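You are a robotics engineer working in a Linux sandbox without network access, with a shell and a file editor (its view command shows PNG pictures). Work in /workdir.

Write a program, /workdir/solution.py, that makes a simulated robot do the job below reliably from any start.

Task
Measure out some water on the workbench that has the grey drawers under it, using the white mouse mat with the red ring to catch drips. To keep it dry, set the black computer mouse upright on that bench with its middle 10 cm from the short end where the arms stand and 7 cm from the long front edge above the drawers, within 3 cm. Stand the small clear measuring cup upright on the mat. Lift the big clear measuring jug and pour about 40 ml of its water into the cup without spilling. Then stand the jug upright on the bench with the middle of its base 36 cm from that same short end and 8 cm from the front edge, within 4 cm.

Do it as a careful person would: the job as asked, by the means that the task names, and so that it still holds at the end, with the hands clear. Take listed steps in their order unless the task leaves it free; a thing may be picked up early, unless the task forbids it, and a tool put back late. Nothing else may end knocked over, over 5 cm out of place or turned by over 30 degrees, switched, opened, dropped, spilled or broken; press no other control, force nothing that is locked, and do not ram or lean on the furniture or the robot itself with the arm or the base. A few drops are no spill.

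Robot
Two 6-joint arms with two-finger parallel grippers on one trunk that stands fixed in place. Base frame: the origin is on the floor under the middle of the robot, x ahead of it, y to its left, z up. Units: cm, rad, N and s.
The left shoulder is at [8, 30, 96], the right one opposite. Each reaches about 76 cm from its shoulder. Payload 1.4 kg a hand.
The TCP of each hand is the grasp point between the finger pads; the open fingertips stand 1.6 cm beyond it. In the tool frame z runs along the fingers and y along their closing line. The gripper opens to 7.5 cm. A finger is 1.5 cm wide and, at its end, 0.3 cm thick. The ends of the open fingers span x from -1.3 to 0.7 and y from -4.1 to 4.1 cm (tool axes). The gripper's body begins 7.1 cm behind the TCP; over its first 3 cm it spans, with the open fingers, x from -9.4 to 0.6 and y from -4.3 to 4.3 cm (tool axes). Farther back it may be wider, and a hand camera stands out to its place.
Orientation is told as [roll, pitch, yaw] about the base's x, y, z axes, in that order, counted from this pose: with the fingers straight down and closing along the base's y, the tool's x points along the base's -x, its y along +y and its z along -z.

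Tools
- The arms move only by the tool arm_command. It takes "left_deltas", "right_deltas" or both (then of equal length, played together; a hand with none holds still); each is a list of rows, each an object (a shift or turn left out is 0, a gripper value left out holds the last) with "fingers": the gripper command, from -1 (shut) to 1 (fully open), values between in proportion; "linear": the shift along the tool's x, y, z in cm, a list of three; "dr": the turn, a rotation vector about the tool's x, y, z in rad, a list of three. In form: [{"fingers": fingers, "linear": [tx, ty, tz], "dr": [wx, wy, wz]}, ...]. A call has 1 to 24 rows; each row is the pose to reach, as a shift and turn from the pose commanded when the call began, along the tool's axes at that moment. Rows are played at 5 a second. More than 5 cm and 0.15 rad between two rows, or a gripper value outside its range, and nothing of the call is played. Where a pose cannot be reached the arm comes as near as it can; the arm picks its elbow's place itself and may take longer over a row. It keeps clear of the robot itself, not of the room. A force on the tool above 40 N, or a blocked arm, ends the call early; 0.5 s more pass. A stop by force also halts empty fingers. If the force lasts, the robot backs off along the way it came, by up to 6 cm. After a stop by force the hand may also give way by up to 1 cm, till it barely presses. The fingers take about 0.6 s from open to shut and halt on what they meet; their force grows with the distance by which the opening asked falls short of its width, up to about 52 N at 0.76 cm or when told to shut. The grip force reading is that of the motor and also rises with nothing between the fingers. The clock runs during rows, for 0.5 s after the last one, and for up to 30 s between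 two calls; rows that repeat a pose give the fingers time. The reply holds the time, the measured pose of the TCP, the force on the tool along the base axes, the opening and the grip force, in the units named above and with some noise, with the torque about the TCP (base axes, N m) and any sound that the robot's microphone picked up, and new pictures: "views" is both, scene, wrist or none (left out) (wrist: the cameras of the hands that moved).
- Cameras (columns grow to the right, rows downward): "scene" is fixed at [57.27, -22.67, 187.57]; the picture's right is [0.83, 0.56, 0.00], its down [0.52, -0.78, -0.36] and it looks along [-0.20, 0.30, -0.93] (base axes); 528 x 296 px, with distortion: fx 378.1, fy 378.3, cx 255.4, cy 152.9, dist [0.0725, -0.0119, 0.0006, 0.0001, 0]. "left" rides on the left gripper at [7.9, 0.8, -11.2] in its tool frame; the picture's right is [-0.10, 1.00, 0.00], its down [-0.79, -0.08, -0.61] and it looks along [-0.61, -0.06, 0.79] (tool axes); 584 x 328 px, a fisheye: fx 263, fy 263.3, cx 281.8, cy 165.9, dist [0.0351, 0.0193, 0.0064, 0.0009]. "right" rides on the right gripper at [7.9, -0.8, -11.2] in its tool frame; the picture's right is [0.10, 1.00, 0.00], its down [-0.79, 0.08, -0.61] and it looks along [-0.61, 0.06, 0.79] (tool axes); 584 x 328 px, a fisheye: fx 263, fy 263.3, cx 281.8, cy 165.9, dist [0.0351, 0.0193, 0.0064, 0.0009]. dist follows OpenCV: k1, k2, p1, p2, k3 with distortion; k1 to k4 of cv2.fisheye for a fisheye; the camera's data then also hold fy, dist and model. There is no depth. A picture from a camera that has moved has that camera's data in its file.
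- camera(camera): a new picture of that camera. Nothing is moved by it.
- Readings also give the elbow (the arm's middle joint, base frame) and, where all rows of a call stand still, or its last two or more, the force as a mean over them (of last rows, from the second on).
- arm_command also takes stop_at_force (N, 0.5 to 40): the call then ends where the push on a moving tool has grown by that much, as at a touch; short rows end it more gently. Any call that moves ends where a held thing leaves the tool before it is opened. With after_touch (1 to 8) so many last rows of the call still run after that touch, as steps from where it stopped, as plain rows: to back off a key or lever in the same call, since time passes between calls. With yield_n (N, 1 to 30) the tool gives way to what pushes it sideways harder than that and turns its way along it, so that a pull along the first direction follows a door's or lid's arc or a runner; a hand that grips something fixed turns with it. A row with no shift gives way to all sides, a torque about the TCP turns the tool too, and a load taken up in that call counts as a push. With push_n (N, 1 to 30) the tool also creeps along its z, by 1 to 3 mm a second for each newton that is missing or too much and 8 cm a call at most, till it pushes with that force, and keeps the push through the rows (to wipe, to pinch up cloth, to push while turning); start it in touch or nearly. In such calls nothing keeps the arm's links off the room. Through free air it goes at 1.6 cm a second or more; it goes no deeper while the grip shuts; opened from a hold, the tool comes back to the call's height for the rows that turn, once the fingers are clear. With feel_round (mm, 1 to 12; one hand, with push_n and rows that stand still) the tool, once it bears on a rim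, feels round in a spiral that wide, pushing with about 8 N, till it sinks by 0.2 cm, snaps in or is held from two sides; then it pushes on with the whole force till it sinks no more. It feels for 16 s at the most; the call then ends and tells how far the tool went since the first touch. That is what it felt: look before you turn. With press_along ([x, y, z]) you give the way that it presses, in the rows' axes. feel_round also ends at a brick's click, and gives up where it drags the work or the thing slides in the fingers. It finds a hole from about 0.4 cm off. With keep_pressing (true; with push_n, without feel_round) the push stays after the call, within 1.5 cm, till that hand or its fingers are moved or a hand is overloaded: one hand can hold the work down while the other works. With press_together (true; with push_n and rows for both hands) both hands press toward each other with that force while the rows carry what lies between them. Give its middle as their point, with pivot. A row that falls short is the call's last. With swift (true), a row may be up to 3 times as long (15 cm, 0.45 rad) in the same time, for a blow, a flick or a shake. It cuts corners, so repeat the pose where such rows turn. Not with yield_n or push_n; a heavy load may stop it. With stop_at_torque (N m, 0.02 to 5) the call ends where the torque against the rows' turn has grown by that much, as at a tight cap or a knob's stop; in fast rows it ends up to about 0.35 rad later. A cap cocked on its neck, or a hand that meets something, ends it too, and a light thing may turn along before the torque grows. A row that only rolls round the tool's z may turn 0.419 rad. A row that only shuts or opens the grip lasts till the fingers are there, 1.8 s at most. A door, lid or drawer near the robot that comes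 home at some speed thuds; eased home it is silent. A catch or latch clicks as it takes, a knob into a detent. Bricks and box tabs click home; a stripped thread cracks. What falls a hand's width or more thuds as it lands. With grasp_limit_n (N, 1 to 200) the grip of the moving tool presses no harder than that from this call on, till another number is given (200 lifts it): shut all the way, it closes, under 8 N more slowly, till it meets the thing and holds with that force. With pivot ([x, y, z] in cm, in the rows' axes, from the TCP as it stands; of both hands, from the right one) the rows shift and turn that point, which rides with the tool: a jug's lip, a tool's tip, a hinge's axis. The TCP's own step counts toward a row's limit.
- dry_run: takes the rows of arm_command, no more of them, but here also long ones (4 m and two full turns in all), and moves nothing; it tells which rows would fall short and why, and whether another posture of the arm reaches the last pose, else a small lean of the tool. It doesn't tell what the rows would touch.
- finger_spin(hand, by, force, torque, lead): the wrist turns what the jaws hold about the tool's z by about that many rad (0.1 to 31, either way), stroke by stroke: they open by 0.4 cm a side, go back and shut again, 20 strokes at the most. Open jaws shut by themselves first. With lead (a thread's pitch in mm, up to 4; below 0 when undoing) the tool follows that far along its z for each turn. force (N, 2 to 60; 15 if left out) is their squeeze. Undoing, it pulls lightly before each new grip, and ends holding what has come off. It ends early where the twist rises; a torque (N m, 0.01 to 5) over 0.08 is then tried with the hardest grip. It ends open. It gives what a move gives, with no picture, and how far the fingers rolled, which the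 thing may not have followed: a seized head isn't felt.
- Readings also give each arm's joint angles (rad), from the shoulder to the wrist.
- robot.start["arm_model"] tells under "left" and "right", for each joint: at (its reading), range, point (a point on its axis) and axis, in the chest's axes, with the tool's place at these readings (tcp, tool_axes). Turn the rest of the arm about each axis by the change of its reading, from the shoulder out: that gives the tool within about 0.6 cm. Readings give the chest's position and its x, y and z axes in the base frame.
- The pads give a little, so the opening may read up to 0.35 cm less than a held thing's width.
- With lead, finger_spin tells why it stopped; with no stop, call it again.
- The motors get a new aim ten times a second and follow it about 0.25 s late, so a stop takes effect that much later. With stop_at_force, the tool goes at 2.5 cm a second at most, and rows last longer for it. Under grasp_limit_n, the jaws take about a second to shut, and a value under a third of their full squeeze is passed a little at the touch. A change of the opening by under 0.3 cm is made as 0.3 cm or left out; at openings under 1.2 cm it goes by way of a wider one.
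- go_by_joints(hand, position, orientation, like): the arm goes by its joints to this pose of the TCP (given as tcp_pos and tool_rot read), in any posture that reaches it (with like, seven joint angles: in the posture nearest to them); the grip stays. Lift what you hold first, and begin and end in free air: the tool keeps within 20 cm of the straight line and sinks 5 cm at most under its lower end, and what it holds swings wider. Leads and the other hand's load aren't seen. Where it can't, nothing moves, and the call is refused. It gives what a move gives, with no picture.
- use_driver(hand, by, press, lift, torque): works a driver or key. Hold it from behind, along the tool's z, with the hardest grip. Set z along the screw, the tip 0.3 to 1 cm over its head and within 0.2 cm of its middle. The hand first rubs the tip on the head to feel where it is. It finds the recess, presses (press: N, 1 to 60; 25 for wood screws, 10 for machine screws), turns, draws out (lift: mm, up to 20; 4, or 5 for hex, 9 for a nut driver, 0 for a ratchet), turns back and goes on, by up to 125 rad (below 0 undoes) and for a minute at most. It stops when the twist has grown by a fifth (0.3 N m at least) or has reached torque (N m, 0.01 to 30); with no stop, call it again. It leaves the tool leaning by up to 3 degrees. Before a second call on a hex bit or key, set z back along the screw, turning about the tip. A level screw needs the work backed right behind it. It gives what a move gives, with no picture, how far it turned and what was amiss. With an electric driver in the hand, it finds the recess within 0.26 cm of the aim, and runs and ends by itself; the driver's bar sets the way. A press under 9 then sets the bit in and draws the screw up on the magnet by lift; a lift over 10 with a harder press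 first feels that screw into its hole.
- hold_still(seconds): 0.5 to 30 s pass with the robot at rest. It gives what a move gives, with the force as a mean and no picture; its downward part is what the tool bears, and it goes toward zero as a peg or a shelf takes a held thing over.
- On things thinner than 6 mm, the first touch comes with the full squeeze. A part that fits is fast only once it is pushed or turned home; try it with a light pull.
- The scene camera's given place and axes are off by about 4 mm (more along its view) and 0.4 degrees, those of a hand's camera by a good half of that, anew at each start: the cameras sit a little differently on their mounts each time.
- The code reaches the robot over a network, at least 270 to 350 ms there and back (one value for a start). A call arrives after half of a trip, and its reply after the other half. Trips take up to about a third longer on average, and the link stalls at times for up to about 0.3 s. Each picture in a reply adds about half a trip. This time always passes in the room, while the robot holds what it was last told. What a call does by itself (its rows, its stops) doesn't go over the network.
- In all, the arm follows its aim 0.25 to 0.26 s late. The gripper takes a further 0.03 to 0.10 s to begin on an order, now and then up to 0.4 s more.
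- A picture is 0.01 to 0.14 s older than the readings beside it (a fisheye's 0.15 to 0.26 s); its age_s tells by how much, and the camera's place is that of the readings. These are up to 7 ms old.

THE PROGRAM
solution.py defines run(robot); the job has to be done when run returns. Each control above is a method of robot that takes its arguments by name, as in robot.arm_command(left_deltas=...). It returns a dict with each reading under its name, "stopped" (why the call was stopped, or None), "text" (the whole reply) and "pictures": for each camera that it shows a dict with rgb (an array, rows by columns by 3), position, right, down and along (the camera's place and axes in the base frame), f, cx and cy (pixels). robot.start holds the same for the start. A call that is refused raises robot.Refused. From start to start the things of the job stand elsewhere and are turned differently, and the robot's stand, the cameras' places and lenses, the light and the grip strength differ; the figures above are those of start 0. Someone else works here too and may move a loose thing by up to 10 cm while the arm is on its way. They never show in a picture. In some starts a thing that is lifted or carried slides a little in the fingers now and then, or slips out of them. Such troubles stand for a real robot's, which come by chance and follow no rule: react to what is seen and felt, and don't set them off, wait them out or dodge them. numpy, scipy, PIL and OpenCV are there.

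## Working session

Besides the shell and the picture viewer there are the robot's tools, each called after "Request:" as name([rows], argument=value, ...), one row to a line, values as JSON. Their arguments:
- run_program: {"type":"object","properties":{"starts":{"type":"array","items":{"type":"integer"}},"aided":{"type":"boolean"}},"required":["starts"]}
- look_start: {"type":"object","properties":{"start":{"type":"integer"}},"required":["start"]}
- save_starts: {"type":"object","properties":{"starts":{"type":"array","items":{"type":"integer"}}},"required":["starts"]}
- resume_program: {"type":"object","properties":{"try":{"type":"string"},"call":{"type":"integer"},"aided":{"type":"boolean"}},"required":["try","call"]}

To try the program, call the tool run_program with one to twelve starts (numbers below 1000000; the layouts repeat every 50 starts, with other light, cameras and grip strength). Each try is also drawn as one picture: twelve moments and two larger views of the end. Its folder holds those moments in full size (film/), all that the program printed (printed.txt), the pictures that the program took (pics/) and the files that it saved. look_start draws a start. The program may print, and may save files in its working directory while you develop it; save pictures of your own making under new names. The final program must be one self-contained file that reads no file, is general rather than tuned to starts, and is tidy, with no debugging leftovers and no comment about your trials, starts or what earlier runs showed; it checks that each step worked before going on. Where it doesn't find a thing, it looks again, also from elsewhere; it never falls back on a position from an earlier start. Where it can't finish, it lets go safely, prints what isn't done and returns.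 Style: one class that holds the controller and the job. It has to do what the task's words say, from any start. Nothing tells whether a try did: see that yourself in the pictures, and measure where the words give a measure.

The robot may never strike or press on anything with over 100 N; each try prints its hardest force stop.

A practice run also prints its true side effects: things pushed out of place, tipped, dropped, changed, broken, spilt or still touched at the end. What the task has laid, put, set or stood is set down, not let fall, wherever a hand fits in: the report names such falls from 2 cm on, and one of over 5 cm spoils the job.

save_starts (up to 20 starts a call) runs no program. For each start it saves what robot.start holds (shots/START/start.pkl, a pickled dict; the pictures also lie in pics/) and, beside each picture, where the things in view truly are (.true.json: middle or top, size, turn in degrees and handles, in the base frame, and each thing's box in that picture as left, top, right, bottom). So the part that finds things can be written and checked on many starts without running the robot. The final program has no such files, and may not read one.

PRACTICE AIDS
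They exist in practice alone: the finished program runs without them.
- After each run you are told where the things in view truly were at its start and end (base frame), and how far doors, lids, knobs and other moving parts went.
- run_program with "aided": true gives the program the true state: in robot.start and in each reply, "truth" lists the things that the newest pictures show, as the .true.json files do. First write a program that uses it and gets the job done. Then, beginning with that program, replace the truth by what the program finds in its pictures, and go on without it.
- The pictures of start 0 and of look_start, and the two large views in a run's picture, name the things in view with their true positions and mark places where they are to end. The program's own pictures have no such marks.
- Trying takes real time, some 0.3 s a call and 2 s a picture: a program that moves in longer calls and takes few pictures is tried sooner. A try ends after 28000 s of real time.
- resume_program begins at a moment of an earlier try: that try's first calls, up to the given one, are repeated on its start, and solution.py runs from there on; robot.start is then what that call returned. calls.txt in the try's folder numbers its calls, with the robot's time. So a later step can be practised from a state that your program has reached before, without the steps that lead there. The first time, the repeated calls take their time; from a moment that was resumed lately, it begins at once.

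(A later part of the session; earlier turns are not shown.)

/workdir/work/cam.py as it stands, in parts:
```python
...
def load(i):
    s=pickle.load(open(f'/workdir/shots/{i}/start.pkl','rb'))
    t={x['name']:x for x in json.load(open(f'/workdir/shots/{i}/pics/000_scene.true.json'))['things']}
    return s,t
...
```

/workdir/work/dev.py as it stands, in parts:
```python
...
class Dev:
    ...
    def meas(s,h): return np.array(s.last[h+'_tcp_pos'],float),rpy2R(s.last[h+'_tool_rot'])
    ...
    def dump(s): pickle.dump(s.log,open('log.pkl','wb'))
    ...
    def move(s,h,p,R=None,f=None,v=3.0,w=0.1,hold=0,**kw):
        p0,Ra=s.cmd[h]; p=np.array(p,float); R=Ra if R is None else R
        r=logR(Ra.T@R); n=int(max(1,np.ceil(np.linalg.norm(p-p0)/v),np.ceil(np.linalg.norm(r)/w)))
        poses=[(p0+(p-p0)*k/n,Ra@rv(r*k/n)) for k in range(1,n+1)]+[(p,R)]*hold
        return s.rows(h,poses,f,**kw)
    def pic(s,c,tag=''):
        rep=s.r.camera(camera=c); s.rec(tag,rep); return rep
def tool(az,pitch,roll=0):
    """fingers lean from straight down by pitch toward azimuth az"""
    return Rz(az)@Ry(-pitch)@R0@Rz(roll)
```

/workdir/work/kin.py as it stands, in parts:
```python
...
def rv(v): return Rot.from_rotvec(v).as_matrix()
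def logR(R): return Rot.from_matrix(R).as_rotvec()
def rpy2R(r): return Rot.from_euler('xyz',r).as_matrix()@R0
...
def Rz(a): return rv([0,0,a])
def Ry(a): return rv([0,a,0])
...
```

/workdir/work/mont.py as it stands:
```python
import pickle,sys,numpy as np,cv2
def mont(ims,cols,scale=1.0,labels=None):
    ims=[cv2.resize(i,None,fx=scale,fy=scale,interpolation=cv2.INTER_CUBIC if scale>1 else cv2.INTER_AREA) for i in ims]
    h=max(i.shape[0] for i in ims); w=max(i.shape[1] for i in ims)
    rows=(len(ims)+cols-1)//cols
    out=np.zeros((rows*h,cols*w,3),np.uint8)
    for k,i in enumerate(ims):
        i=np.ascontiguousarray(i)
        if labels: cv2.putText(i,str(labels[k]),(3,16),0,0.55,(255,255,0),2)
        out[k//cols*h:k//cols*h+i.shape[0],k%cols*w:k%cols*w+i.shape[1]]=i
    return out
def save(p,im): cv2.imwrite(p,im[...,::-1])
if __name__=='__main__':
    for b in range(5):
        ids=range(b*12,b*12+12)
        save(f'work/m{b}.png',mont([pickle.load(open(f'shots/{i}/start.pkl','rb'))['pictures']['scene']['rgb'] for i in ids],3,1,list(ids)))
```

```bash
cd /workdir; cat > solution.py <<'E'
import sys,os
sys.path.insert(0,'/workdir/work')
from dev import *
def T(rep,n):
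    for t in rep.get('truth',[]):
        if t['name']==n: return t
def run(robot):
    d=Dev(robot); S=robot.start
    m=np.array(T(S,'computer mouse')['centre']); c=np.array(T(S,'measuring cup')['centre']); J=T(S,'measuring jug')
    try:
        d.move('left',[30,30,104],tool(0,20*D),tag='up')
        Rm=tool(-27*D,35*D)
        d.move('left',m+[-4,2,9],Rm,tag='pre',hold=2)
        d.move('left',m+[0,0,5],Rm,tag='pre',hold=2,views='wrist')
        d.move('left',m+[0,0,0.4],Rm,tag='down',v=1,hold=2,views='wrist')
        d.move('left',m+[0,0,0.4],Rm,f=-1,tag='shut',hold=4,grasp_limit_n=20)
        d.move('left',m+[0,0,4],Rm,tag='lift',v=1,hold=1,views='wrist')
        print(T(d.last,'computer mouse'))
        g=np.array([32.5,2.8,94.3]); Rm=tool(-40*D,35*D)
        d.move('left',g+[0,0,4],Rm,tag='over',v=2,hold=1)
        d.move('left',g+[0,0,-1],Rm,tag='down',v=.4,stop_at_force=6,views='wrist')
        print(d.last['text'])
        d.move('left',d.cmd['left'][0],f=1,tag='open',hold=4)
        d.move('left',g+[0,0,10],tag='up',v=2,views='wrist')
        print(T(d.last,'computer mouse'))
        d.move('left',[38,28,106],tool(-20*D,45*D),tag='away')
        d.move('right',[30,-30,104],tool(0,20*D),tag='up')
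        Rc=tool(30*D,40*D)
        d.move('right',c+[0,0,8],Rc,tag='pre',hold=2,views='wrist')
        d.move('right',c+[0,0,0.8],Rc,tag='down',v=1,hold=2,views='wrist')
        d.move('right',c+[0,0,0.8],Rc,f=-1,tag='shut',hold=5,grasp_limit_n=10)
        d.move('right',c+[0,0,4],Rc,tag='lift',v=1,hold=1,views='wrist')
        print(T(d.last,'measuring cup'))
        g=np.array([52,0,95.6])
        d.move('right',g+[0,0,3],Rc,tag='over',v=2,hold=1)
        d.move('right',g+[0,0,-1],Rc,tag='down',v=.4,stop_at_force=6,views='wrist')
        d.move('right',d.cmd['right'][0],f=1,tag='open',hold=4)
        d.move('right',g+[-4,-2,7],tag='up',v=2,views='wrist')
        print(T(d.last,'measuring cup'))
        d.move('right',[36,-22,104],tool(30*D,45*D),tag='away')
        h=np.array(J['handles'][0]); h[2]=102; a=np.array([1,-1,0])/2**.5
        Rj=tool(-45*D,80*D)
        d.move('left',h-8*a,Rj,f=0.05,tag='prej',hold=3,views='wrist')
        d.move('left',h-3*a,Rj,tag='prej',v=1,hold=2,views='wrist')
        d.move('left',h+1*a,Rj,tag='in',v=1,hold=2,views='wrist')
        d.move('left',h+1*a,Rj,f=-1,tag='shut',hold=6,views='wrist',grasp_limit_n=200)
        print(T(d.last,'measuring jug'))
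        d.move('left',h+1*a+[0,0,5],Rj,tag='lift',v=.5,hold=3,views='both')
        print(T(d.last,'measuring jug'))
        d.last=robot.hold_still(seconds=5); print(d.last['text'])
        print(T(d.pic('scene'),'measuring jug'))
    finally:
        d.dump()
E
cat > work/show.py <<'E'
import pickle,sys,glob
from mont import *
run=sorted(glob.glob('/workdir/runs/*'+sys.argv[1]+'*'))[-1]
L=pickle.load(open(run+'/log.pkl','rb'))
ims=[];lab=[]
for k,(tag,c,r) in enumerate(L):
    for n,p in r.get('pictures',{}).items():
        ims.append(p['rgb'][::-1,::-1] if n!='scene' else p['rgb']);lab.append(f'{k} {tag} {n}')
a=int(sys.argv[2]) if len(sys.argv)>2 else 0; b=int(sys.argv[3]) if len(sys.argv)>3 else a+15
print(run,len(ims))
save('/workdir/work/a.png',mont(ims[a:b],3,1,lab[a:b]))
E
```

```text
(no output)
```

Request:
run_program(starts=[0], aided=true)

```text
start 0: the program ran to its end; ended at 71 s after 28 calls; force stops 0; side effects: jug is still touched; picture: runs/006_start0/film.png
truly, at the start (base frame, cm): computer mouse middle [49.6, 4.9, 94.2], turned -117.0 degrees; workbench right end top [36.1, 4.9, 92.0], turned -135.0 degrees; measuring cup middle [37.8, -12.1, 94.5], turned -133.0 degrees; mouse pad middle [54.2, 1.8, 92.1], turned -115.0 degrees; measuring jug middle [56.2, 25.1, 99.2], turned -135.0 degrees; workbench middle [113.1, 50.6, 46.0], turned -135.0 degrees; workshop sign middle [63.8, -15.3, 104.4], turned -132.0 degrees
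truly, at the end (base frame, cm): computer mouse middle [32.8, 3.2, 93.9], turned -130.0 degrees; workbench right end top [36.1, 4.9, 92.0], turned -135.0 degrees; measuring cup middle [51.6, -0.1, 94.8], turned -133.0 degrees; mouse pad middle [54.2, 1.8, 92.1], turned -115.0 degrees; measuring jug middle [55.7, 25.0, 100.0], turned -131.0 degrees; workbench middle [113.1, 50.6, 46.0], turned -135.0 degrees; degreaser can middle [60.1, -26.5, 101.4], turned -75.0 degrees; workshop sign middle [63.8, -15.3, 104.4], turned -132.0 degrees; frame polish can middle [71.9, -13.2, 101.4], turned -75.0 degrees
truly, parts that move: top chest drawer slides from 0 (shut) to 380 (open) mm: 0 at the start, 0 to 0 on the way, 0 at the end; rear brake lever turns from 0 (shut) to 13 (open) degrees: -0 at the start, -0 to -0 on the way, -0 at the end; gear shifter turns from 0 (shut) to 60 (open) degrees: 0 at the start, 0 to 0 on the way, 0 at the end
rerr [ 0.  -0.  -0.1] F [-0.6, -0.6, -0.4] T [0.01, 0.01, 0.0] gap 7.49 0.1
up right t 48.2 pos [ 48.62  -1.63 102.59] err [ 0.62  0.37 -0.01] rerr [ 0.5 -0.6  0.1] F [4.5, 2.1, 0.9] T [0.07, -0.11, 0.06] gap 7.49 0.1
{'name': 'measuring cup', 'centre': [51.6, -0.1, 94.8], 'size': [6.2, 6.0, 5.0], 'yaw': -133.0, 'tilt': 0, 'foot_top_z': [92.3, 97.3]}
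away right t 50.8 pos [ 36.56 -21.73 104.32] err [0.56 0.27 0.32] rerr [-0.  -0.8 -0.1] F [3.1, 1.9, 2.4] T [0.0, -0.11, -0.13] gap 7.49 0.1
prej left t 53.8 pos [ 44.74  25.38 102.49] err [-0.2   0.32  0.49] rerr [ 1.3 -0.1  0.9] F [0.1, -1.0, 1.9] T [0.04, 0.03, 0.02] gap 3.96 0.1
prej left t 56.2 pos [ 47.9   22.   101.89] err [-0.58  0.48 -0.11] rerr [0.7 0.7 0.5] F [-4.0, 0.7, 0.8] T [0.0, 0.05, -0.05] gap 3.96 0.1
in left t 58.3 pos [ 50.76  19.1  101.57] err [-0.55  0.41 -0.43] rerr [0.8 0.9 0.5] F [-5.6, 1.5, -1.0] T [-0.04, -0.19, -0.01] gap 3.95 0.1
shut left t 60.9 pos [ 50.73  18.95 101.66] err [-0.58  0.26 -0.34] rerr [0.6 0.7 0.2] F [-3.5, 0.3, -0.4] T [-0.14, -0.14, -0.06] gap 0.97 51.8
{'name': 'measuring jug', 'centre': [56.6, 25.0, 99.3], 'size': [17.3, 12.0, 14.5], 'yaw': -132.0, 'tilt': 1, 'foot_top_z': [92.0, 106.7], 'handles': [[51.2, 19.0, 100.1]]}
lift left t 64.5 pos [ 50.27  19.06 103.29] err [-1.04  0.37 -3.71] rerr [0.2 7.9 0.6] F [0.4, -0.1, -5.8] T [-0.24, -0.05, -0.08] gap 0.97 51.9
{'name': 'measuring jug', 'centre': [55.7, 25.0, 100.0], 'size': [17.3, 12.0, 14.5], 'yaw': -131.0, 'tilt': 8, 'foot_top_z': [91.3, 108.7], 'handles': [[50.5, 19.0, 101.5]]}
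time: 70.5
left_tcp_pos: [50.26, 19.05, 103.33]
left_tool_rot: [-0.342, -1.278, -0.44]
left_force: [-0.3, -0.2, -5.3]
left_mean force: [0.57, 0.03, -6.65]
left_torque: [-0.26, -0.02, -0.13]
left_finger_gap: 0.97
left_grasp_force: 52.2
left_joint angles: [0.002, 0.049, 0.0, 2.065, -0.161, 0.813, -0.169]
left_elbow: [9.29, 29.98, 122.4]
right_tcp_pos: [36.3, -21.86, 104.01]
right_tool_rot: [0.0, -0.794, 0.52]
right_force: [2.2, 0.7, 1.2]
right_mean force: [1.71, 0.81, 1.26]
right_torque: [-0.03, -0.01, 0.0]
right_finger_gap: 7.49
right_grasp_force: 0.0
right_joint angles: [0.166, -0.354, 0.0, 2.03, 0.703, 1.321, -0.253]
right_elbow: [-1.01, -31.21, 120.8]
chest position: [0.02, -0.01, 96.01]
chest axes: [[1.0, 0.0, -0.0001], [0.0, 1.0, 0.0], [0.0001, 0.0, 1.0]]
{'name': 'measuring jug', 'centre': [55.7, 25.0, 100.0], 'size': [17.3, 12.0, 14.5], 'yaw': -131.0, 'tilt': 8, 'foot_top_z': [91.3, 108.7], 'handles': [[50.5, 19.0, 101.6]]}
```

```bash
cd /workdir; grep -v -E '^(left|right|chest)' runs/006_start0/printed.txt; cd work; python3 show.py 006
```

```text
up left t 1.9 pos [ 30.17  29.99 103.68] err [ 0.17 -0.01 -0.32] rerr [ 0.1  0.6 -0.1] F [-0.3, -1.4, -2.1] T [-0.07, -0.04, 0.05] gap 7.5 0.0
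pre left t 5.1 pos [ 45.62   7.41 103.44] err [0.02 0.51 0.24] rerr [0.  0.2 0.6] F [-2.1, 1.2, 0.3] T [0.03, 0.04, -0.01] gap 7.5 0.0
pre left t 6.7 pos [49.21  5.35 99.44] err [-0.39  0.45  0.24] rerr [0.2 0.4 0.6] F [-3.8, 2.3, -2.3] T [0.0, 0.07, 0.02] gap 7.5 0.1
down left t 9.0 pos [49.68  4.87 95.41] err [ 0.08 -0.03  0.81] rerr [-0.4 -0.5  0.4] F [-0.2, 0.3, 1.9] T [0.01, 0.04, 0.0] gap 7.5 0.0
shut left t 12.0 pos [49.73  4.81 95.22] err [ 0.13 -0.09  0.62] rerr [-0.4 -0.5  0.2] F [-0.9, 1.1, 1.4] T [0.08, 0.04, 0.0] gap 5.34 20.2
lift left t 13.8 pos [49.51  5.1  97.95] err [-0.09  0.2  -0.25] rerr [0.1 0.4 0.3] F [-4.9, 3.0, -2.9] T [0.02, -0.07, 0.04] gap 5.34 19.8
{'name': 'computer mouse', 'centre': [49.5, 5.4, 96.9], 'size': [5.8, 10.5, 3.8], 'yaw': -116.0, 'tilt': 1, 'foot_top_z': [94.9, 98.9]}
over left t 16.7 pos [32.63  3.01 97.84] err [ 0.13  0.21 -0.46] rerr [ 0.8  1.2 -0.4] F [3.4, -3.0, 1.2] T [0.06, 0.05, -0.06] gap 5.34 20.1
STOP stopped in row 12 (left hand): the force on the tool changed by as much as was asked; the commanded pose now lies on the row's line, as far along as the tool got
down left t 19.9 pos [32.59  2.67 94.98] err [0. 0. 0.] rerr [0. 0. 0.] F [-1.3, 1.5, -1.1] T [-0.05, -0.03, -0.03] gap 5.33 19.7
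time: 19.9
stopped in row 12 (left hand): the force on the tool changed by as much as was asked; the commanded pose now lies on the row's line, as far along as the tool got
open left t 22.1 pos [32.56  2.78 94.95] err [-0.03  0.11 -0.03] rerr [ 0.1  0.1 -0. ] F [-0.9, 0.2, -0.2] T [-0.06, -0.03, 0.02] gap 7.5 0.1
up left t 24.0 pos [ 32.54   2.89 104.01] err [ 0.04  0.09 -0.29] rerr [0.6 0.2 0.3] F [-0.8, 0.7, -1.6] T [-0.07, -0.06, -0.02] gap 7.5 0.0
{'name': 'computer mouse', 'centre': [32.8, 3.2, 93.9], 'size': [5.8, 10.5, 3.8], 'yaw': -130.0, 'tilt': 0, 'foot_top_z': [92.0, 95.7]}
away left t 26.7 pos [ 37.76  28.23 106.12] err [-0.24  0.23  0.12] rerr [0.7 0.5 0.6] F [0.7, -1.2, 1.7] T [-0.01, 0.09, 0.1] gap 7.5 0.1
up right t 28.7 pos [ 29.75 -30.   103.77] err [-0.25  0.   -0.23] rerr [0.1 0.3 0. ] F [-1.9, -0.3, -3.1] T [-0.01, -0.05, 0.0] gap 7.5 0.0
pre right t 31.4 pos [ 37.54 -12.33 102.83] err [-0.26 -0.23  0.33] rerr [ 0.2 -0.1 -0.3] F [-0.8, -0.5, 0.8] T [-0.02, 0.02, 0.01] gap 7.5 0.0
down right t 34.4 pos [ 37.86 -12.14  95.72] err [ 0.06 -0.04  0.42] rerr [ 0.2 -0.5 -0.3] F [0.2, -0.1, 1.9] T [-0.03, 0.02, -0.02] gap 7.5 0.1
shut right t 37.5 pos [ 37.83 -12.11  95.71] err [ 0.03 -0.01  0.41] rerr [ 0.1 -0.5 -0.1] F [0.2, -1.2, 1.7] T [-0.05, 0.09, 0.0] gap 5.99 12.1
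lift right t 39.3 pos [ 37.72 -12.25  97.7 ] err [-0.08 -0.15 -0.8 ] rerr [-0.6  0.8 -0.2] F [0.6, -0.4, -2.5] T [0.02, -0.05, -0.02] gap 5.99 12.6
{'name': 'measuring cup', 'centre': [37.5, -11.9, 96.5], 'size': [6.2, 6.0, 5.0], 'yaw': -133.0, 'tilt': 1, 'foot_top_z': [93.9, 99.1]}
over right t 42.5 pos [51.83 -0.24 98.97] err [-0.17 -0.24  0.37] rerr [ 0.1 -0.2  0.1] F [-5.8, -5.0, -2.3] T [0.05, -0.04, 0.07] gap 5.99 12.3
STOP stopped in row 3 (right hand): the force on the tool changed by as much as was asked; the commanded pose now lies on the row's line, as far along as the tool got
down right t 43.9 pos [51.79 -0.33 98.7 ] err [0. 0. 0.] rerr [0. 0. 0.] F [-5.2, -3.6, -2.4] T [-0.02, -0.04, -0.02] gap 5.99 13.1
open right t 46.9 pos [51.84 -0.38 98.71] err [ 0.05 -0.05  0.01] rerr [ 0.  -0.  -0.1] F [-0.6, -0.6, -0.4] T [0.01, 0.01, 0.0] gap 7.49 0.1
up right t 48.2 pos [ 48.62  -1.63 102.59] err [ 0.62  0.37 -0.01] rerr [ 0.5 -0.6  0.1] F [4.5, 2.1, 0.9] T [0.07, -0.11, 0.06] gap 7.49 0.1
{'name': 'measuring cup', 'centre': [51.6, -0.1, 94.8], 'size': [6.2, 6.0, 5.0], 'yaw': -133.0, 'tilt': 0, 'foot_top_z': [92.3, 97.3]}
away right t 50.8 pos [ 36.56 -21.73 104.32] err [0.56 0.27 0.32] rerr [-0.  -0.8 -0.1] F [3.1, 1.9, 2.4] T [0.0, -0.11, -0.13] gap 7.49 0.1
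prej left t 53.8 pos [ 44.74  25.38 102.49] err [-0.2   0.32  0.49] rerr [ 1.3 -0.1  0.9] F [0.1, -1.0, 1.9] T [0.04, 0.03, 0.02] gap 3.96 0.1
prej left t 56.2 pos [ 47.9   22.   101.89] err [-0.58  0.48 -0.11] rerr [0.7 0.7 0.5] F [-4.0, 0.7, 0.8] T [0.0, 0.05, -0.05] gap 3.96 0.1
in left t 58.3 pos [ 50.76  19.1  101.57] err [-0.55  0.41 -0.43] rerr [0.8 0.9 0.5] F [-5.6, 1.5, -1.0] T [-0.04, -0.19, -0.01] gap 3.95 0.1
shut left t 60.9 pos [ 50.73  18.95 101.66] err [-0.58  0.26 -0.34] rerr [0.6 0.7 0.2] F [-3.5, 0.3, -0.4] T [-0.14, -0.14, -0.06] gap 0.97 51.8
{'name': 'measuring jug', 'centre': [56.6, 25.0, 99.3], 'size': [17.3, 12.0, 14.5], 'yaw': -132.0, 'tilt': 1, 'foot_top_z': [92.0, 106.7], 'handles': [[51.2, 19.0, 100.1]]}
lift left t 64.5 pos [ 50.27  19.06 103.29] err [-1.04  0.37 -3.71] rerr [0.2 7.9 0.6] F [0.4, -0.1, -5.8] T [-0.24, -0.05, -0.08] gap 0.97 51.9
{'name': 'measuring jug', 'centre': [55.7, 25.0, 100.0], 'size': [17.3, 12.0, 14.5], 'yaw': -131.0, 'tilt': 8, 'foot_top_z': [91.3, 108.7], 'handles': [[50.5, 19.0, 101.5]]}
time: 70.5
{'name': 'measuring jug', 'centre': [55.7, 25.0, 100.0], 'size': [17.3, 12.0, 14.5], 'yaw': -131.0, 'tilt': 8, 'foot_top_z': [91.3, 108.7], 'handles': [[50.5, 19.0, 101.6]]}
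/workdir/runs/006_start0 17
```

View /workdir/work/a.png

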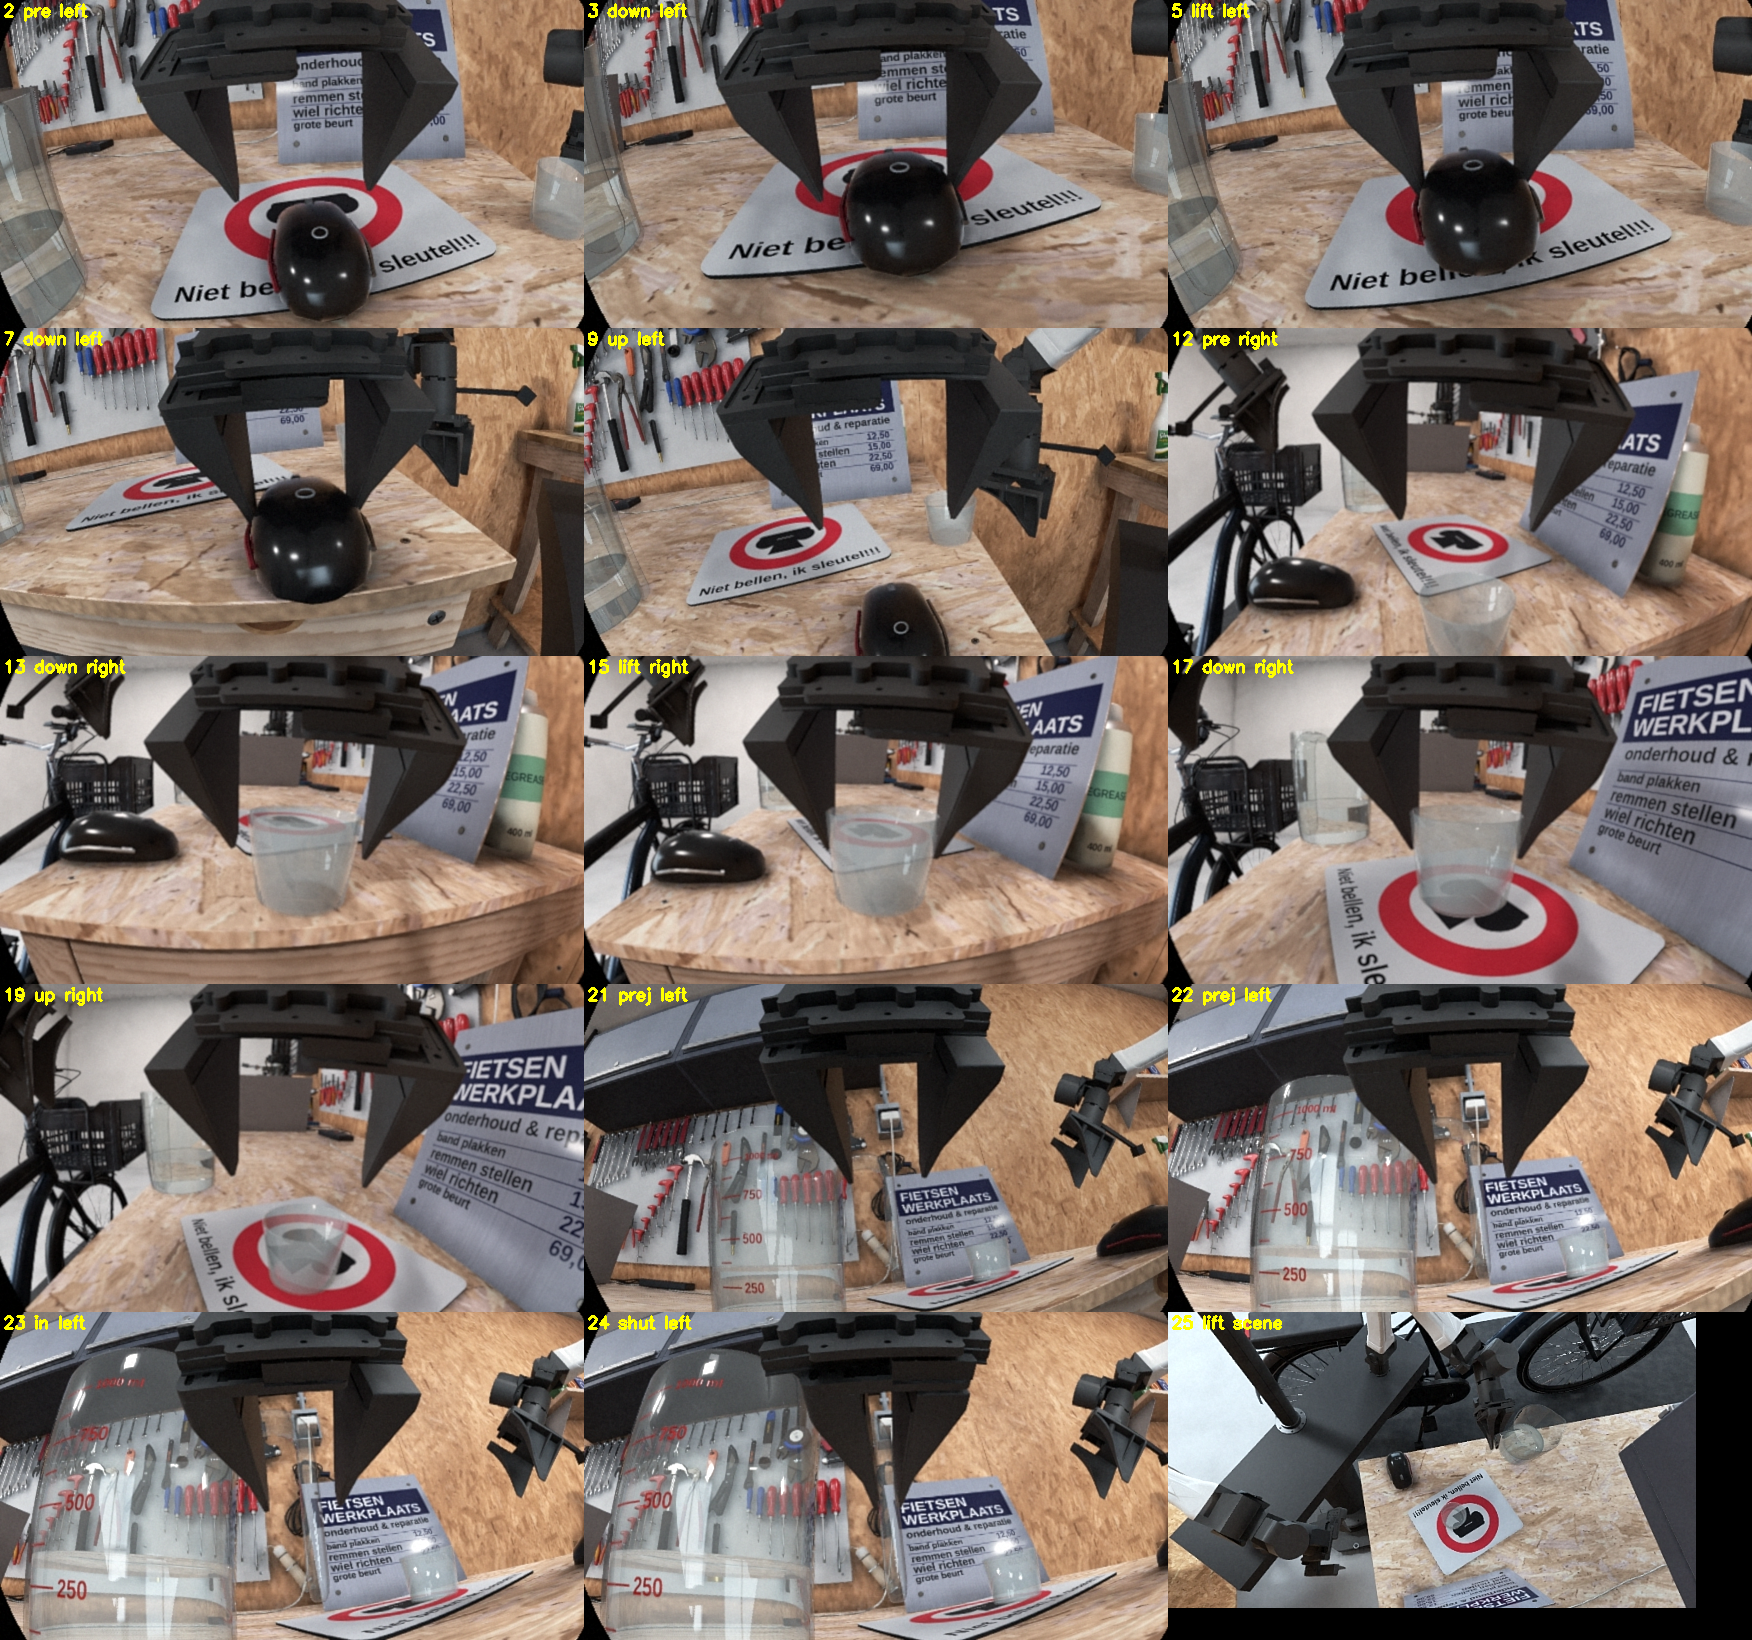

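```bash
cd /workdir; cat >> work/dev.py <<'E'
def T(rep,n):
    for t in rep.get('truth',[]):
        if t['name']==n: return t
def resume(d,run,k):
    L=pickle.load(open(f'/workdir/runs/{run}/log.pkl','rb')); d.cmd=dict(L[k][1]); return L
def servo(d,h,p,R,n=2,g=1.0,v=2,w=.08,tag='',**kw):
    for i in range(n):
        pm,Rm=d.meas(h); pc,Rc=d.cmd[h]
        d.move(h,pc+g*(p-pm),rv(g*logR(R@Rm.T))@Rc,v=v,w=w,hold=1,tag=tag,**(kw if i==n-1 else {}))
        pm,Rm=d.meas(h); print('   servo err',np.round(pm-p,2),np.round(logR(Rm@R.T)/D,2))
E
cat > solution.py <<'E'
import sys,os
sys.path.insert(0,'/workdir/work')
from dev import *
def run(robot):
    d=Dev(robot); L=resume(d,'006_start0',25); d.f['left']=-1
    rep=L[24][2]; pt=np.array(rep['left_tcp_pos']); Rt=rpy2R(rep['left_tool_rot'])
    Rj=Rz(48*D); oj=np.array([56.6,25.0,92])+Rj@[1.5,0,0]
    A=Rj.T@Rt; a=Rj.T@(pt-oj); print(a,A)
    lip=np.array([7.2,0,14.5])
    def pose(l,psi,th):
        R=Rz(psi*D)@Ry(th*D); return l+R@(a-lip),R@A
    try:
        servo(d,'left',pt+[0,0,7],Rt,tag='lift',views='both'); print(T(d.last,'measuring jug'))
        cup=np.array([51.6,-0.1]); psi=30; u=np.array([np.cos(psi*D),np.sin(psi*D)])
        d.move('right',[38,-20,101],tool(50*D,62*D),f=-1,tag='watch',hold=2)
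        d.move('right',[43,-16,101],tool(45*D,62*D),tag='watch',hold=2,views='wrist')
        l=np.r_[cup-1.0*u,100.8]
        servo(d,'left',*pose(l+[0,0,13],psi,0),n=1,tag='over',views='both'); print(T(d.last,'measuring jug'))
        servo(d,'left',*pose(l+[0,0,7],psi,25),n=1,w=.05,tag='t25',views='both'); print(T(d.last,'measuring jug'))
        servo(d,'left',*pose(l+[0,0,3],psi,45),n=2,w=.04,tag='t45',views='both'); print(T(d.last,'measuring jug'))
        d.pic('right','t45')
        servo(d,'left',*pose(l+[0,0,1],psi,50),n=2,w=.02,tag='t50',views='both'); print(T(d.last,'measuring jug'))
        d.pic('right','t50')
    finally:
        d.dump()
E
```

```text
(no output)
```

Request:
resume_program(try="006_start0", call=27, aided=true)

```text
start 0: the program ran to its end; ended at 97 s after 12 calls; force stops 0; side effects: jug tipped; jug is still touched; picture: runs/007_start0/film.png
truly, at the start (base frame, cm): computer mouse middle [49.6, 4.9, 94.2], turned -117.0 degrees; workbench right end top [36.1, 4.9, 92.0], turned -135.0 degrees; measuring cup middle [37.8, -12.1, 94.5], turned -133.0 degrees; mouse pad middle [54.2, 1.8, 92.1], turned -115.0 degrees; measuring jug middle [56.2, 25.1, 99.2], turned -135.0 degrees; workbench middle [113.1, 50.6, 46.0], turned -135.0 degrees; workshop sign middle [63.8, -15.3, 104.4], turned -132.0 degrees
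truly, at the end (base frame, cm): computer mouse middle [32.8, 3.2, 93.9], turned -130.0 degrees; workbench right end top [36.1, 4.9, 92.0], turned -135.0 degrees; measuring cup middle [51.6, -0.1, 94.8], turned -133.0 degrees; mouse pad middle [54.2, 1.8, 92.1], turned -115.0 degrees; measuring jug middle [41.5, -5.8, 103.4], turned -148.0 degrees; workbench middle [113.1, 50.6, 46.0], turned -135.0 degrees; degreaser can middle [60.1, -26.5, 101.4], turned -75.0 degrees; workshop sign middle [63.8, -15.3, 104.4], turned -132.0 degrees; frame polish can middle [71.9, -13.2, 101.4], turned -75.0 degrees
truly, parts that move: top chest drawer slides from 0 (shut) to 380 (open) mm: 0 at the start, 0 to 0 on the way, 0 at the end; second chest drawer slides from 0 (shut) to 380 (open) mm: 0 at the start, 0 to 0 on the way, 0 at the end
91 108.07] err [-0.83  0.28 -6.13] rerr [-1.1 14.5  1.8] F [1.6, 0.5, -6.8] T [-0.37, 0.39, 0.07] gap 0.97 51.8
   servo err [ 0.22 -0.04 -0.59] [-0.41  1.57  0.25]
{'name': 'measuring jug', 'centre': [56.6, 24.9, 105.2], 'size': [17.3, 12.0, 14.5], 'yaw': -131.0, 'tilt': 3, 'foot_top_z': [97.4, 112.9], 'handles': [[51.3, 18.9, 106.2]]}
watch right t 77.0 pos [ 38.12 -19.69 101.3 ] err [0.12 0.31 0.3 ] rerr [ 0.3 -0.9 -0. ] F [1.8, -0.3, 2.4] T [0.05, 0.01, 0.03] gap 3.29 0.1
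watch right t 78.8 pos [ 42.74 -15.91 100.9 ] err [-0.26  0.09 -0.1 ] rerr [ 0.3 -0.1 -0.2] F [-3.0, -2.1, 0.7] T [-0.07, 0.09, 0.06] gap 0.0 0.0
over left t 83.2 pos [ 35.72  -8.51 108.63] err [-0.86  0.66 -6.38] rerr [ 7.5 10.4  0.1] F [-3.5, 6.0, -8.4] T [-0.27, 0.42, -0.08] gap 0.97 52.2
   servo err [-0.03  0.38 -0.33] [ 3.88 -3.53 -2.35]
{'name': 'measuring jug', 'centre': [43.3, -4.7, 106.4], 'size': [17.3, 12.0, 14.5], 'yaw': -153.0, 'tilt': 7, 'foot_top_z': [98.0, 114.8], 'handles': [[36.1, -8.5, 106.3]]}
t25 left t 86.7 pos [ 35.67  -9.3  111.04] err [-0.56  0.47 -5.99] rerr [7.6 8.6 0.2] F [-3.1, 2.6, -7.2] T [-0.19, 0.31, -0.07] gap 0.97 52.1
   servo err [ 0.3  -0.19  0.39] [ 2.38 -1.65  5.7 ]
{'name': 'measuring jug', 'centre': [41.3, -5.3, 105.1], 'size': [17.3, 12.0, 14.5], 'yaw': -143.0, 'tilt': 22, 'foot_top_z': [94.9, 115.3], 'handles': [[35.6, -9.7, 108.7]]}
t45 left t 90.2 pos [ 37.63  -8.32 112.91] err [-0.06  0.24 -5.57] rerr [7.3 8.4 0.7] F [-6.8, 4.8, -8.8] T [-0.11, 0.14, 0.02] gap 0.97 51.4
   servo err [ 0.5  -0.23  0.42] [-0.11  0.67  4.99]
t45 left t 91.8 pos [ 37.19  -8.12 113.01] err [ 0.01  0.21 -5.04] rerr [6.7 8.4 1.1] F [-2.9, 1.8, -5.7] T [-0.05, 0.22, 0.03] gap 0.97 52.1
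   servo err [ 0.06 -0.03  0.52] [-1.28  0.64  0.38]
{'name': 'measuring jug', 'centre': [41.2, -6.2, 104.7], 'size': [17.3, 12.0, 14.5], 'yaw': -148.0, 'tilt': 46, 'foot_top_z': [93.3, 116.1], 'handles': [[36.9, -8.9, 111.0]]}
t50 left t 94.3 pos [ 37.95  -7.91 112.54] err [ 0.12 -0.01 -4.31] rerr [6.2 7.4 1. ] F [-0.9, -0.4, -2.2] T [-0.07, 0.19, 0.07] gap 0.97 51.4
   servo err [ 0.12 -0.22  0.73] [-0.58 -0.98  0.48]
t50 left t 95.7 pos [ 37.95  -7.5  111.93] err [ 0.24  0.18 -4.19] rerr [5.8 7.2 0.9] F [0.3, -0.9, -2.0] T [-0.08, 0.18, 0.03] gap 0.97 52.2
   servo err [0.12 0.19 0.12] [-0.4  -0.21  0.01]
{'name': 'measuring jug', 'centre': [41.5, -5.8, 103.4], 'size': [17.3, 12.0, 14.5], 'yaw': -148.0, 'tilt': 50, 'foot_top_z': [91.9, 114.8], 'handles': [[37.6, -8.3, 110.0]]}
```

```bash
cd /workdir/work; python3 show.py 007; cat ../runs/007_start0/calls.txt | tail -5
```

```text
/workdir/runs/007_start0 13
35 91.8 s arm_command
36 92.4 s camera
37 94.3 s arm_command
38 95.7 s arm_command
39 96.3 s camera
```

View /workdir/work/a.png

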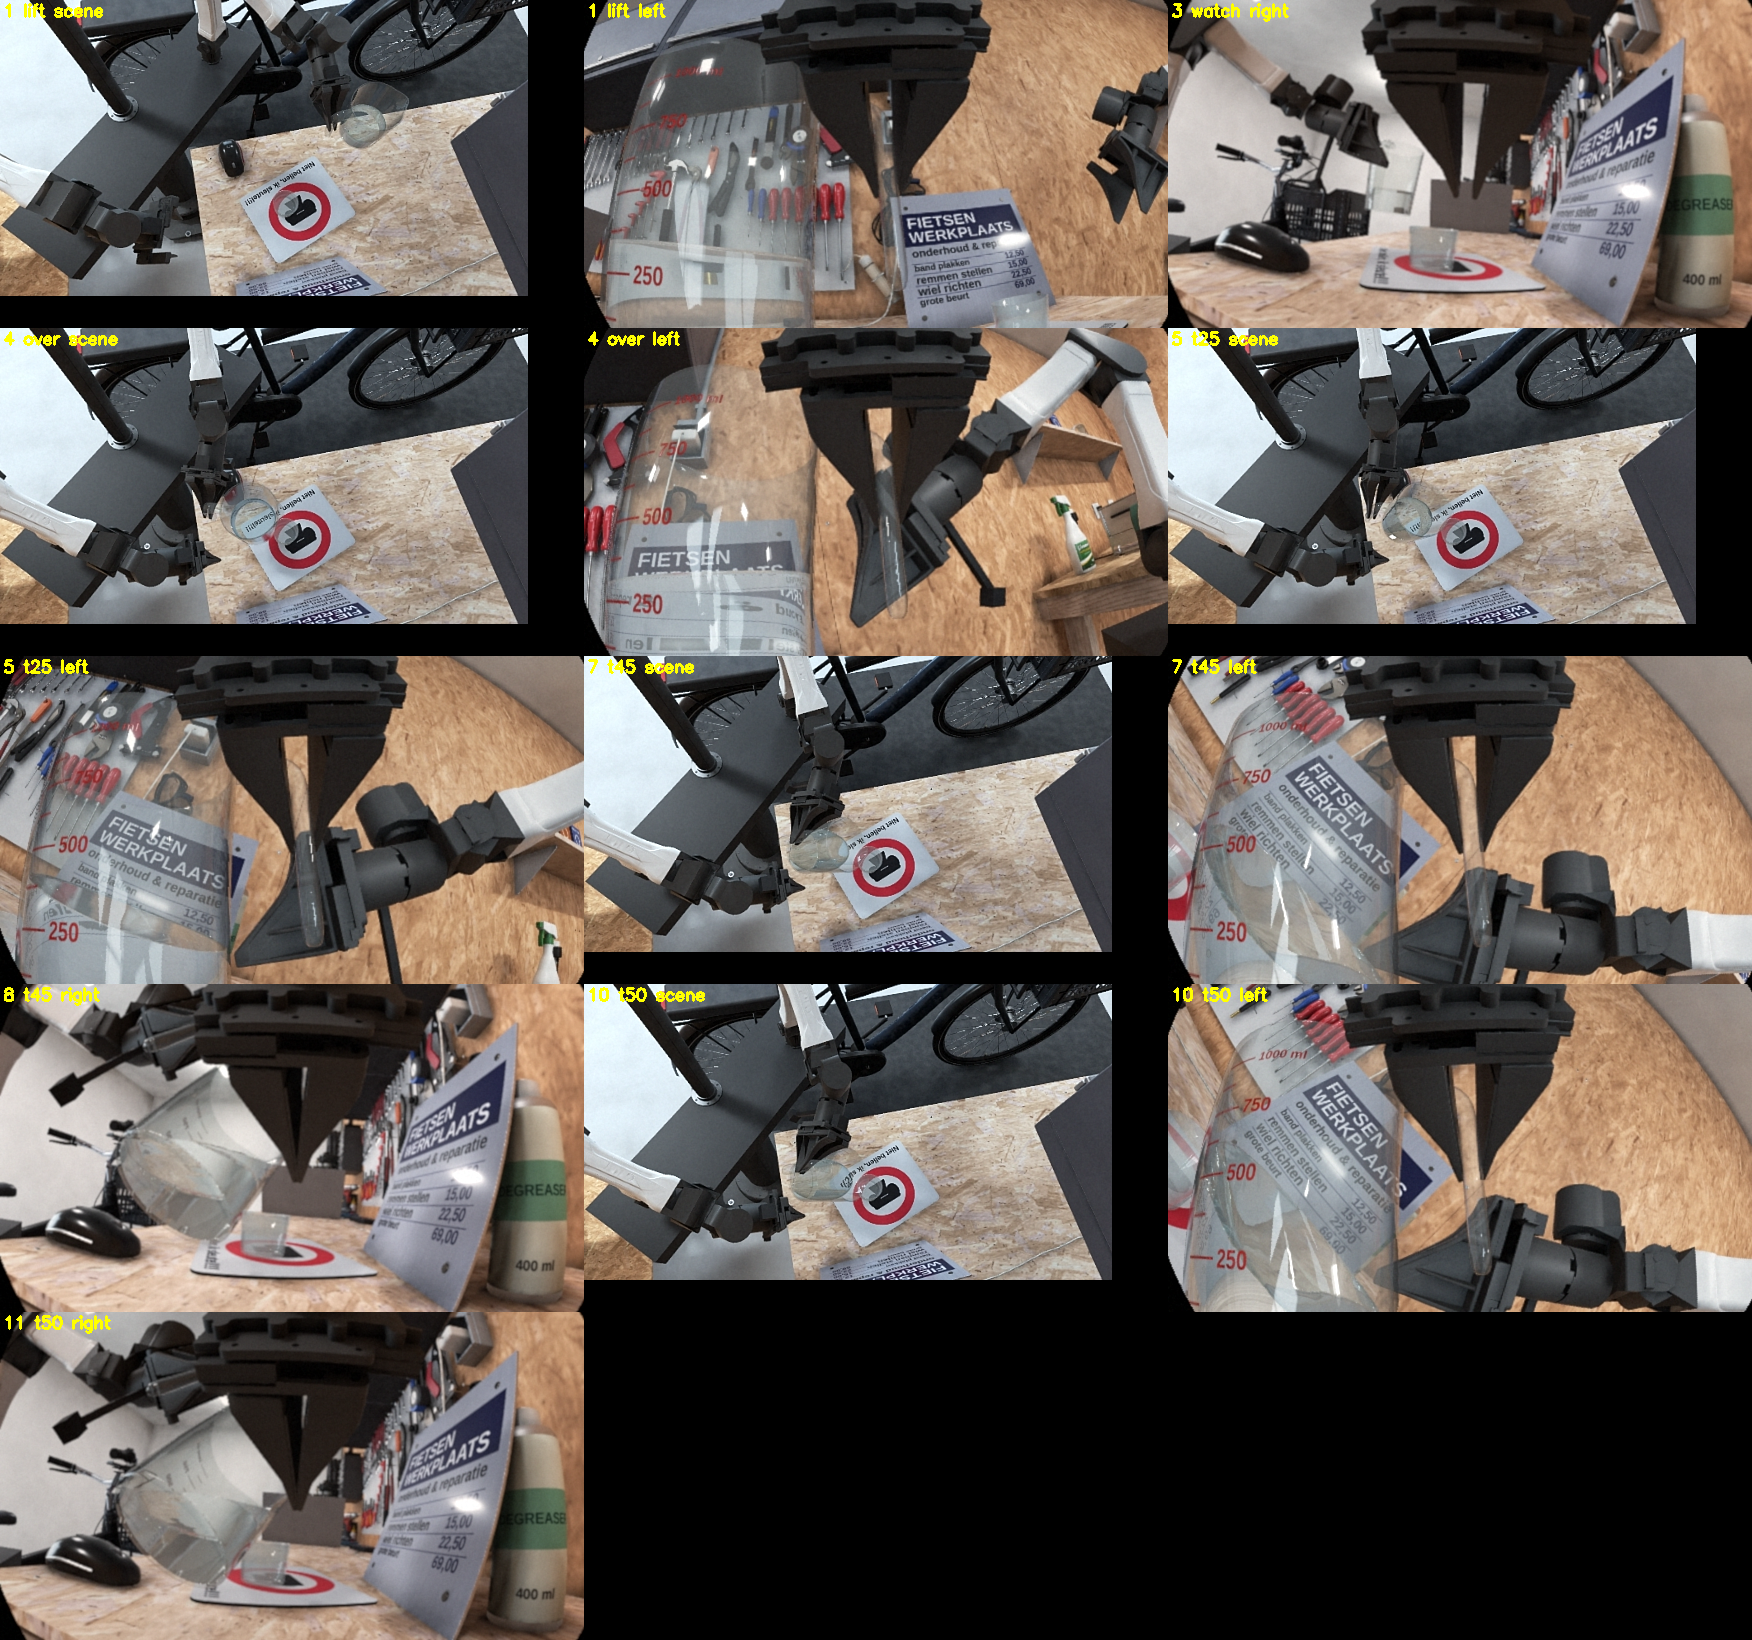

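```bash
cd /workdir; cat > solution.py <<'E'
import sys,os
sys.path.insert(0,'/workdir/work')
from dev import *
def run(robot):
    d=Dev(robot); L=resume(d,'006_start0',25); d.f['left']=-1; d.f['right']=-1
    resume(d,'007_start0',-1)
    rep=L[24][2]; pt=np.array(rep['left_tcp_pos']); Rt=rpy2R(rep['left_tool_rot'])
    Rj=Rz(48*D); oj=np.array([56.6,25.0,92])+Rj@[1.5,0,0]
    A=Rj.T@Rt; a=Rj.T@(pt-oj)
    lip=np.array([7.2,0,14.5])
    try:
        d.move('right',[48,-12,100.5],tool(35*D,58*D),tag='watch',hold=2,views='wrist')
        ax=Rz(30*D)@[0,1,0]
        for k in range(16):
            pm,Rm=d.meas('left'); Rjm=Rm@A.T; l=pm+Rjm@(lip-a)
            pc,Rc=d.cmd['left']; r=rv(ax*(1.0 if k<3 else .5)*D)
            d.move('left',pc+(r-np.eye(3))@(pm-l),r@Rc,hold=3,tag=f's{k}')
            pm,Rm=d.meas('left'); Rjm=Rm@A.T; l=pm+Rjm@(lip-a)
            rep=d.pic('right',f's{k}')
            print('   tilt',round(np.arccos(Rjm[2,2])/D,2),'lip',l.round(2),d.last['left_joint angles'],T(rep,'measuring jug'),T(rep,'measuring cup'), [x for x in d.last['text'].split('\n') if 'sound' in x or 'heard' in x])
    finally:
        d.dump()
E
```

```text
(no output)
```

Request:
resume_program(try="007_start0", call=39, aided=true)

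```text
start 0: the program ran to its end; ended at 131 s after 33 calls; force stops 0; side effects: jug tipped; jug is still touched; picture: runs/008_start0/film.png
truly, at the start (base frame, cm): computer mouse middle [49.6, 4.9, 94.2], turned -117.0 degrees; workbench right end top [36.1, 4.9, 92.0], turned -135.0 degrees; measuring cup middle [37.8, -12.1, 94.5], turned -133.0 degrees; mouse pad middle [54.2, 1.8, 92.1], turned -115.0 degrees; measuring jug middle [56.2, 25.1, 99.2], turned -135.0 degrees; workbench middle [113.1, 50.6, 46.0], turned -135.0 degrees; workshop sign middle [63.8, -15.3, 104.4], turned -132.0 degrees
truly, at the end (base frame, cm): computer mouse middle [32.8, 3.2, 93.9], turned -130.0 degrees; workbench right end top [36.1, 4.9, 92.0], turned -135.0 degrees; measuring cup middle [51.6, -0.1, 94.8], turned -133.0 degrees; mouse pad middle [54.2, 1.8, 92.1], turned -115.0 degrees; measuring jug middle [41.9, -5.6, 104.7], turned -145.0 degrees; workbench middle [113.1, 50.6, 46.0], turned -135.0 degrees; workshop sign middle [63.8, -15.3, 104.4], turned -132.0 degrees; degreaser can middle [60.1, -26.5, 101.4], turned -75.0 degrees; frame polish can middle [71.9, -13.2, 101.4], turned -75.0 degrees; brake bleed syringe middle [90.0, -13.5, 100.8], turned -135.0 degrees; tied diagnostic lead hank middle [83.0, -19.5, 118.7], turned -84.0 degrees
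 0.962] {'name': 'measuring jug', 'centre': [41.8, -5.5, 104.1], 'size': [17.3, 12.0, 14.5], 'yaw': -145.0, 'tilt': 57, 'foot_top_z': [92.6, 115.5], 'handles': [[38.7, -7.7, 111.2]]} {'name': 'measuring cup', 'centre': [51.6, -0.1, 94.8], 'size': [6.2, 6.0, 5.0], 'yaw': -133.0, 'tilt': 0, 'foot_top_z': [92.3, 97.3]} []
s12 left t 124.7 pos [ 39.21  -6.75 113.09] err [ 0.16  0.15 -4.97] rerr [6.  7.4 0.8] F [-4.1, 3.6, -6.5] T [-0.02, 0.09, 0.05] gap 0.97 52.2
   tilt 58.07 lip [ 50.65  -0.23 101.12] [0.574, 0.108, 0.0, 1.918, -0.386, 0.932, 0.974] {'name': 'measuring jug', 'centre': [41.8, -5.5, 104.1], 'size': [17.3, 12.0, 14.5], 'yaw': -145.0, 'tilt': 58, 'foot_top_z': [92.7, 115.5], 'handles': [[38.8, -7.7, 111.3]]} {'name': 'measuring cup', 'centre': [51.6, -0.1, 94.8], 'size': [6.2, 6.0, 5.0], 'yaw': -133.0, 'tilt': 0, 'foot_top_z': [92.3, 97.3]} []
s13 left t 126.8 pos [ 39.25  -6.76 113.21] err [ 0.11  0.09 -4.96] rerr [6.  7.6 0.9] F [-3.5, 1.9, -6.3] T [-0.01, 0.1, 0.03] gap 0.97 52.4
   tilt 58.7 lip [ 50.55  -0.26 101.09] [0.574, 0.108, 0.0, 1.916, -0.386, 0.934, 0.986] {'name': 'measuring jug', 'centre': [41.7, -5.6, 104.2], 'size': [17.3, 12.0, 14.5], 'yaw': -145.0, 'tilt': 59, 'foot_top_z': [92.8, 115.6], 'handles': [[38.8, -7.7, 111.4]]} {'name': 'measuring cup', 'centre': [51.6, -0.1, 94.8], 'size': [6.2, 6.0, 5.0], 'yaw': -133.0, 'tilt': 0, 'foot_top_z': [92.3, 97.3]} []
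s14 left t 128.8 pos [ 39.35  -6.75 113.49] err [ 0.12  0.05 -4.8 ] rerr [5.8 7.4 0.7] F [-4.9, 1.7, -6.6] T [0.02, 0.12, 0.06] gap 0.97 51.8
   tilt 59.11 lip [ 50.62  -0.36 101.28] [0.571, 0.11, 0.0, 1.909, -0.387, 0.929, 0.997] {'name': 'measuring jug', 'centre': [41.8, -5.6, 104.5], 'size': [17.3, 12.0, 14.5], 'yaw': -145.0, 'tilt': 59, 'foot_top_z': [93.1, 115.8], 'handles': [[38.9, -7.7, 111.7]]} {'name': 'measuring cup', 'centre': [51.6, -0.1, 94.8], 'size': [6.2, 6.0, 5.0], 'yaw': -133.0, 'tilt': 0, 'foot_top_z': [92.3, 97.3]} []
s15 left t 130.9 pos [ 39.49  -6.75 113.74] err [ 0.17 -0.01 -4.66] rerr [5.7 7.2 0.8] F [-3.3, 1.7, -6.2] T [-0.01, 0.06, 0.0] gap 0.97 51.9
   tilt 59.51 lip [ 50.7   -0.43 101.44] [0.569, 0.112, 0.0, 1.902, -0.387, 0.929, 1.004] {'name': 'measuring jug', 'centre': [41.9, -5.6, 104.7], 'size': [17.3, 12.0, 14.5], 'yaw': -145.0, 'tilt': 59, 'foot_top_z': [93.4, 116.0], 'handles': [[39.1, -7.6, 112.0]]} {'name': 'measuring cup', 'centre': [51.6, -0.1, 94.8], 'size': [6.2, 6.0, 5.0], 'yaw': -133.0, 'tilt': 0, 'foot_top_z': [92.3, 97.3]} []
```

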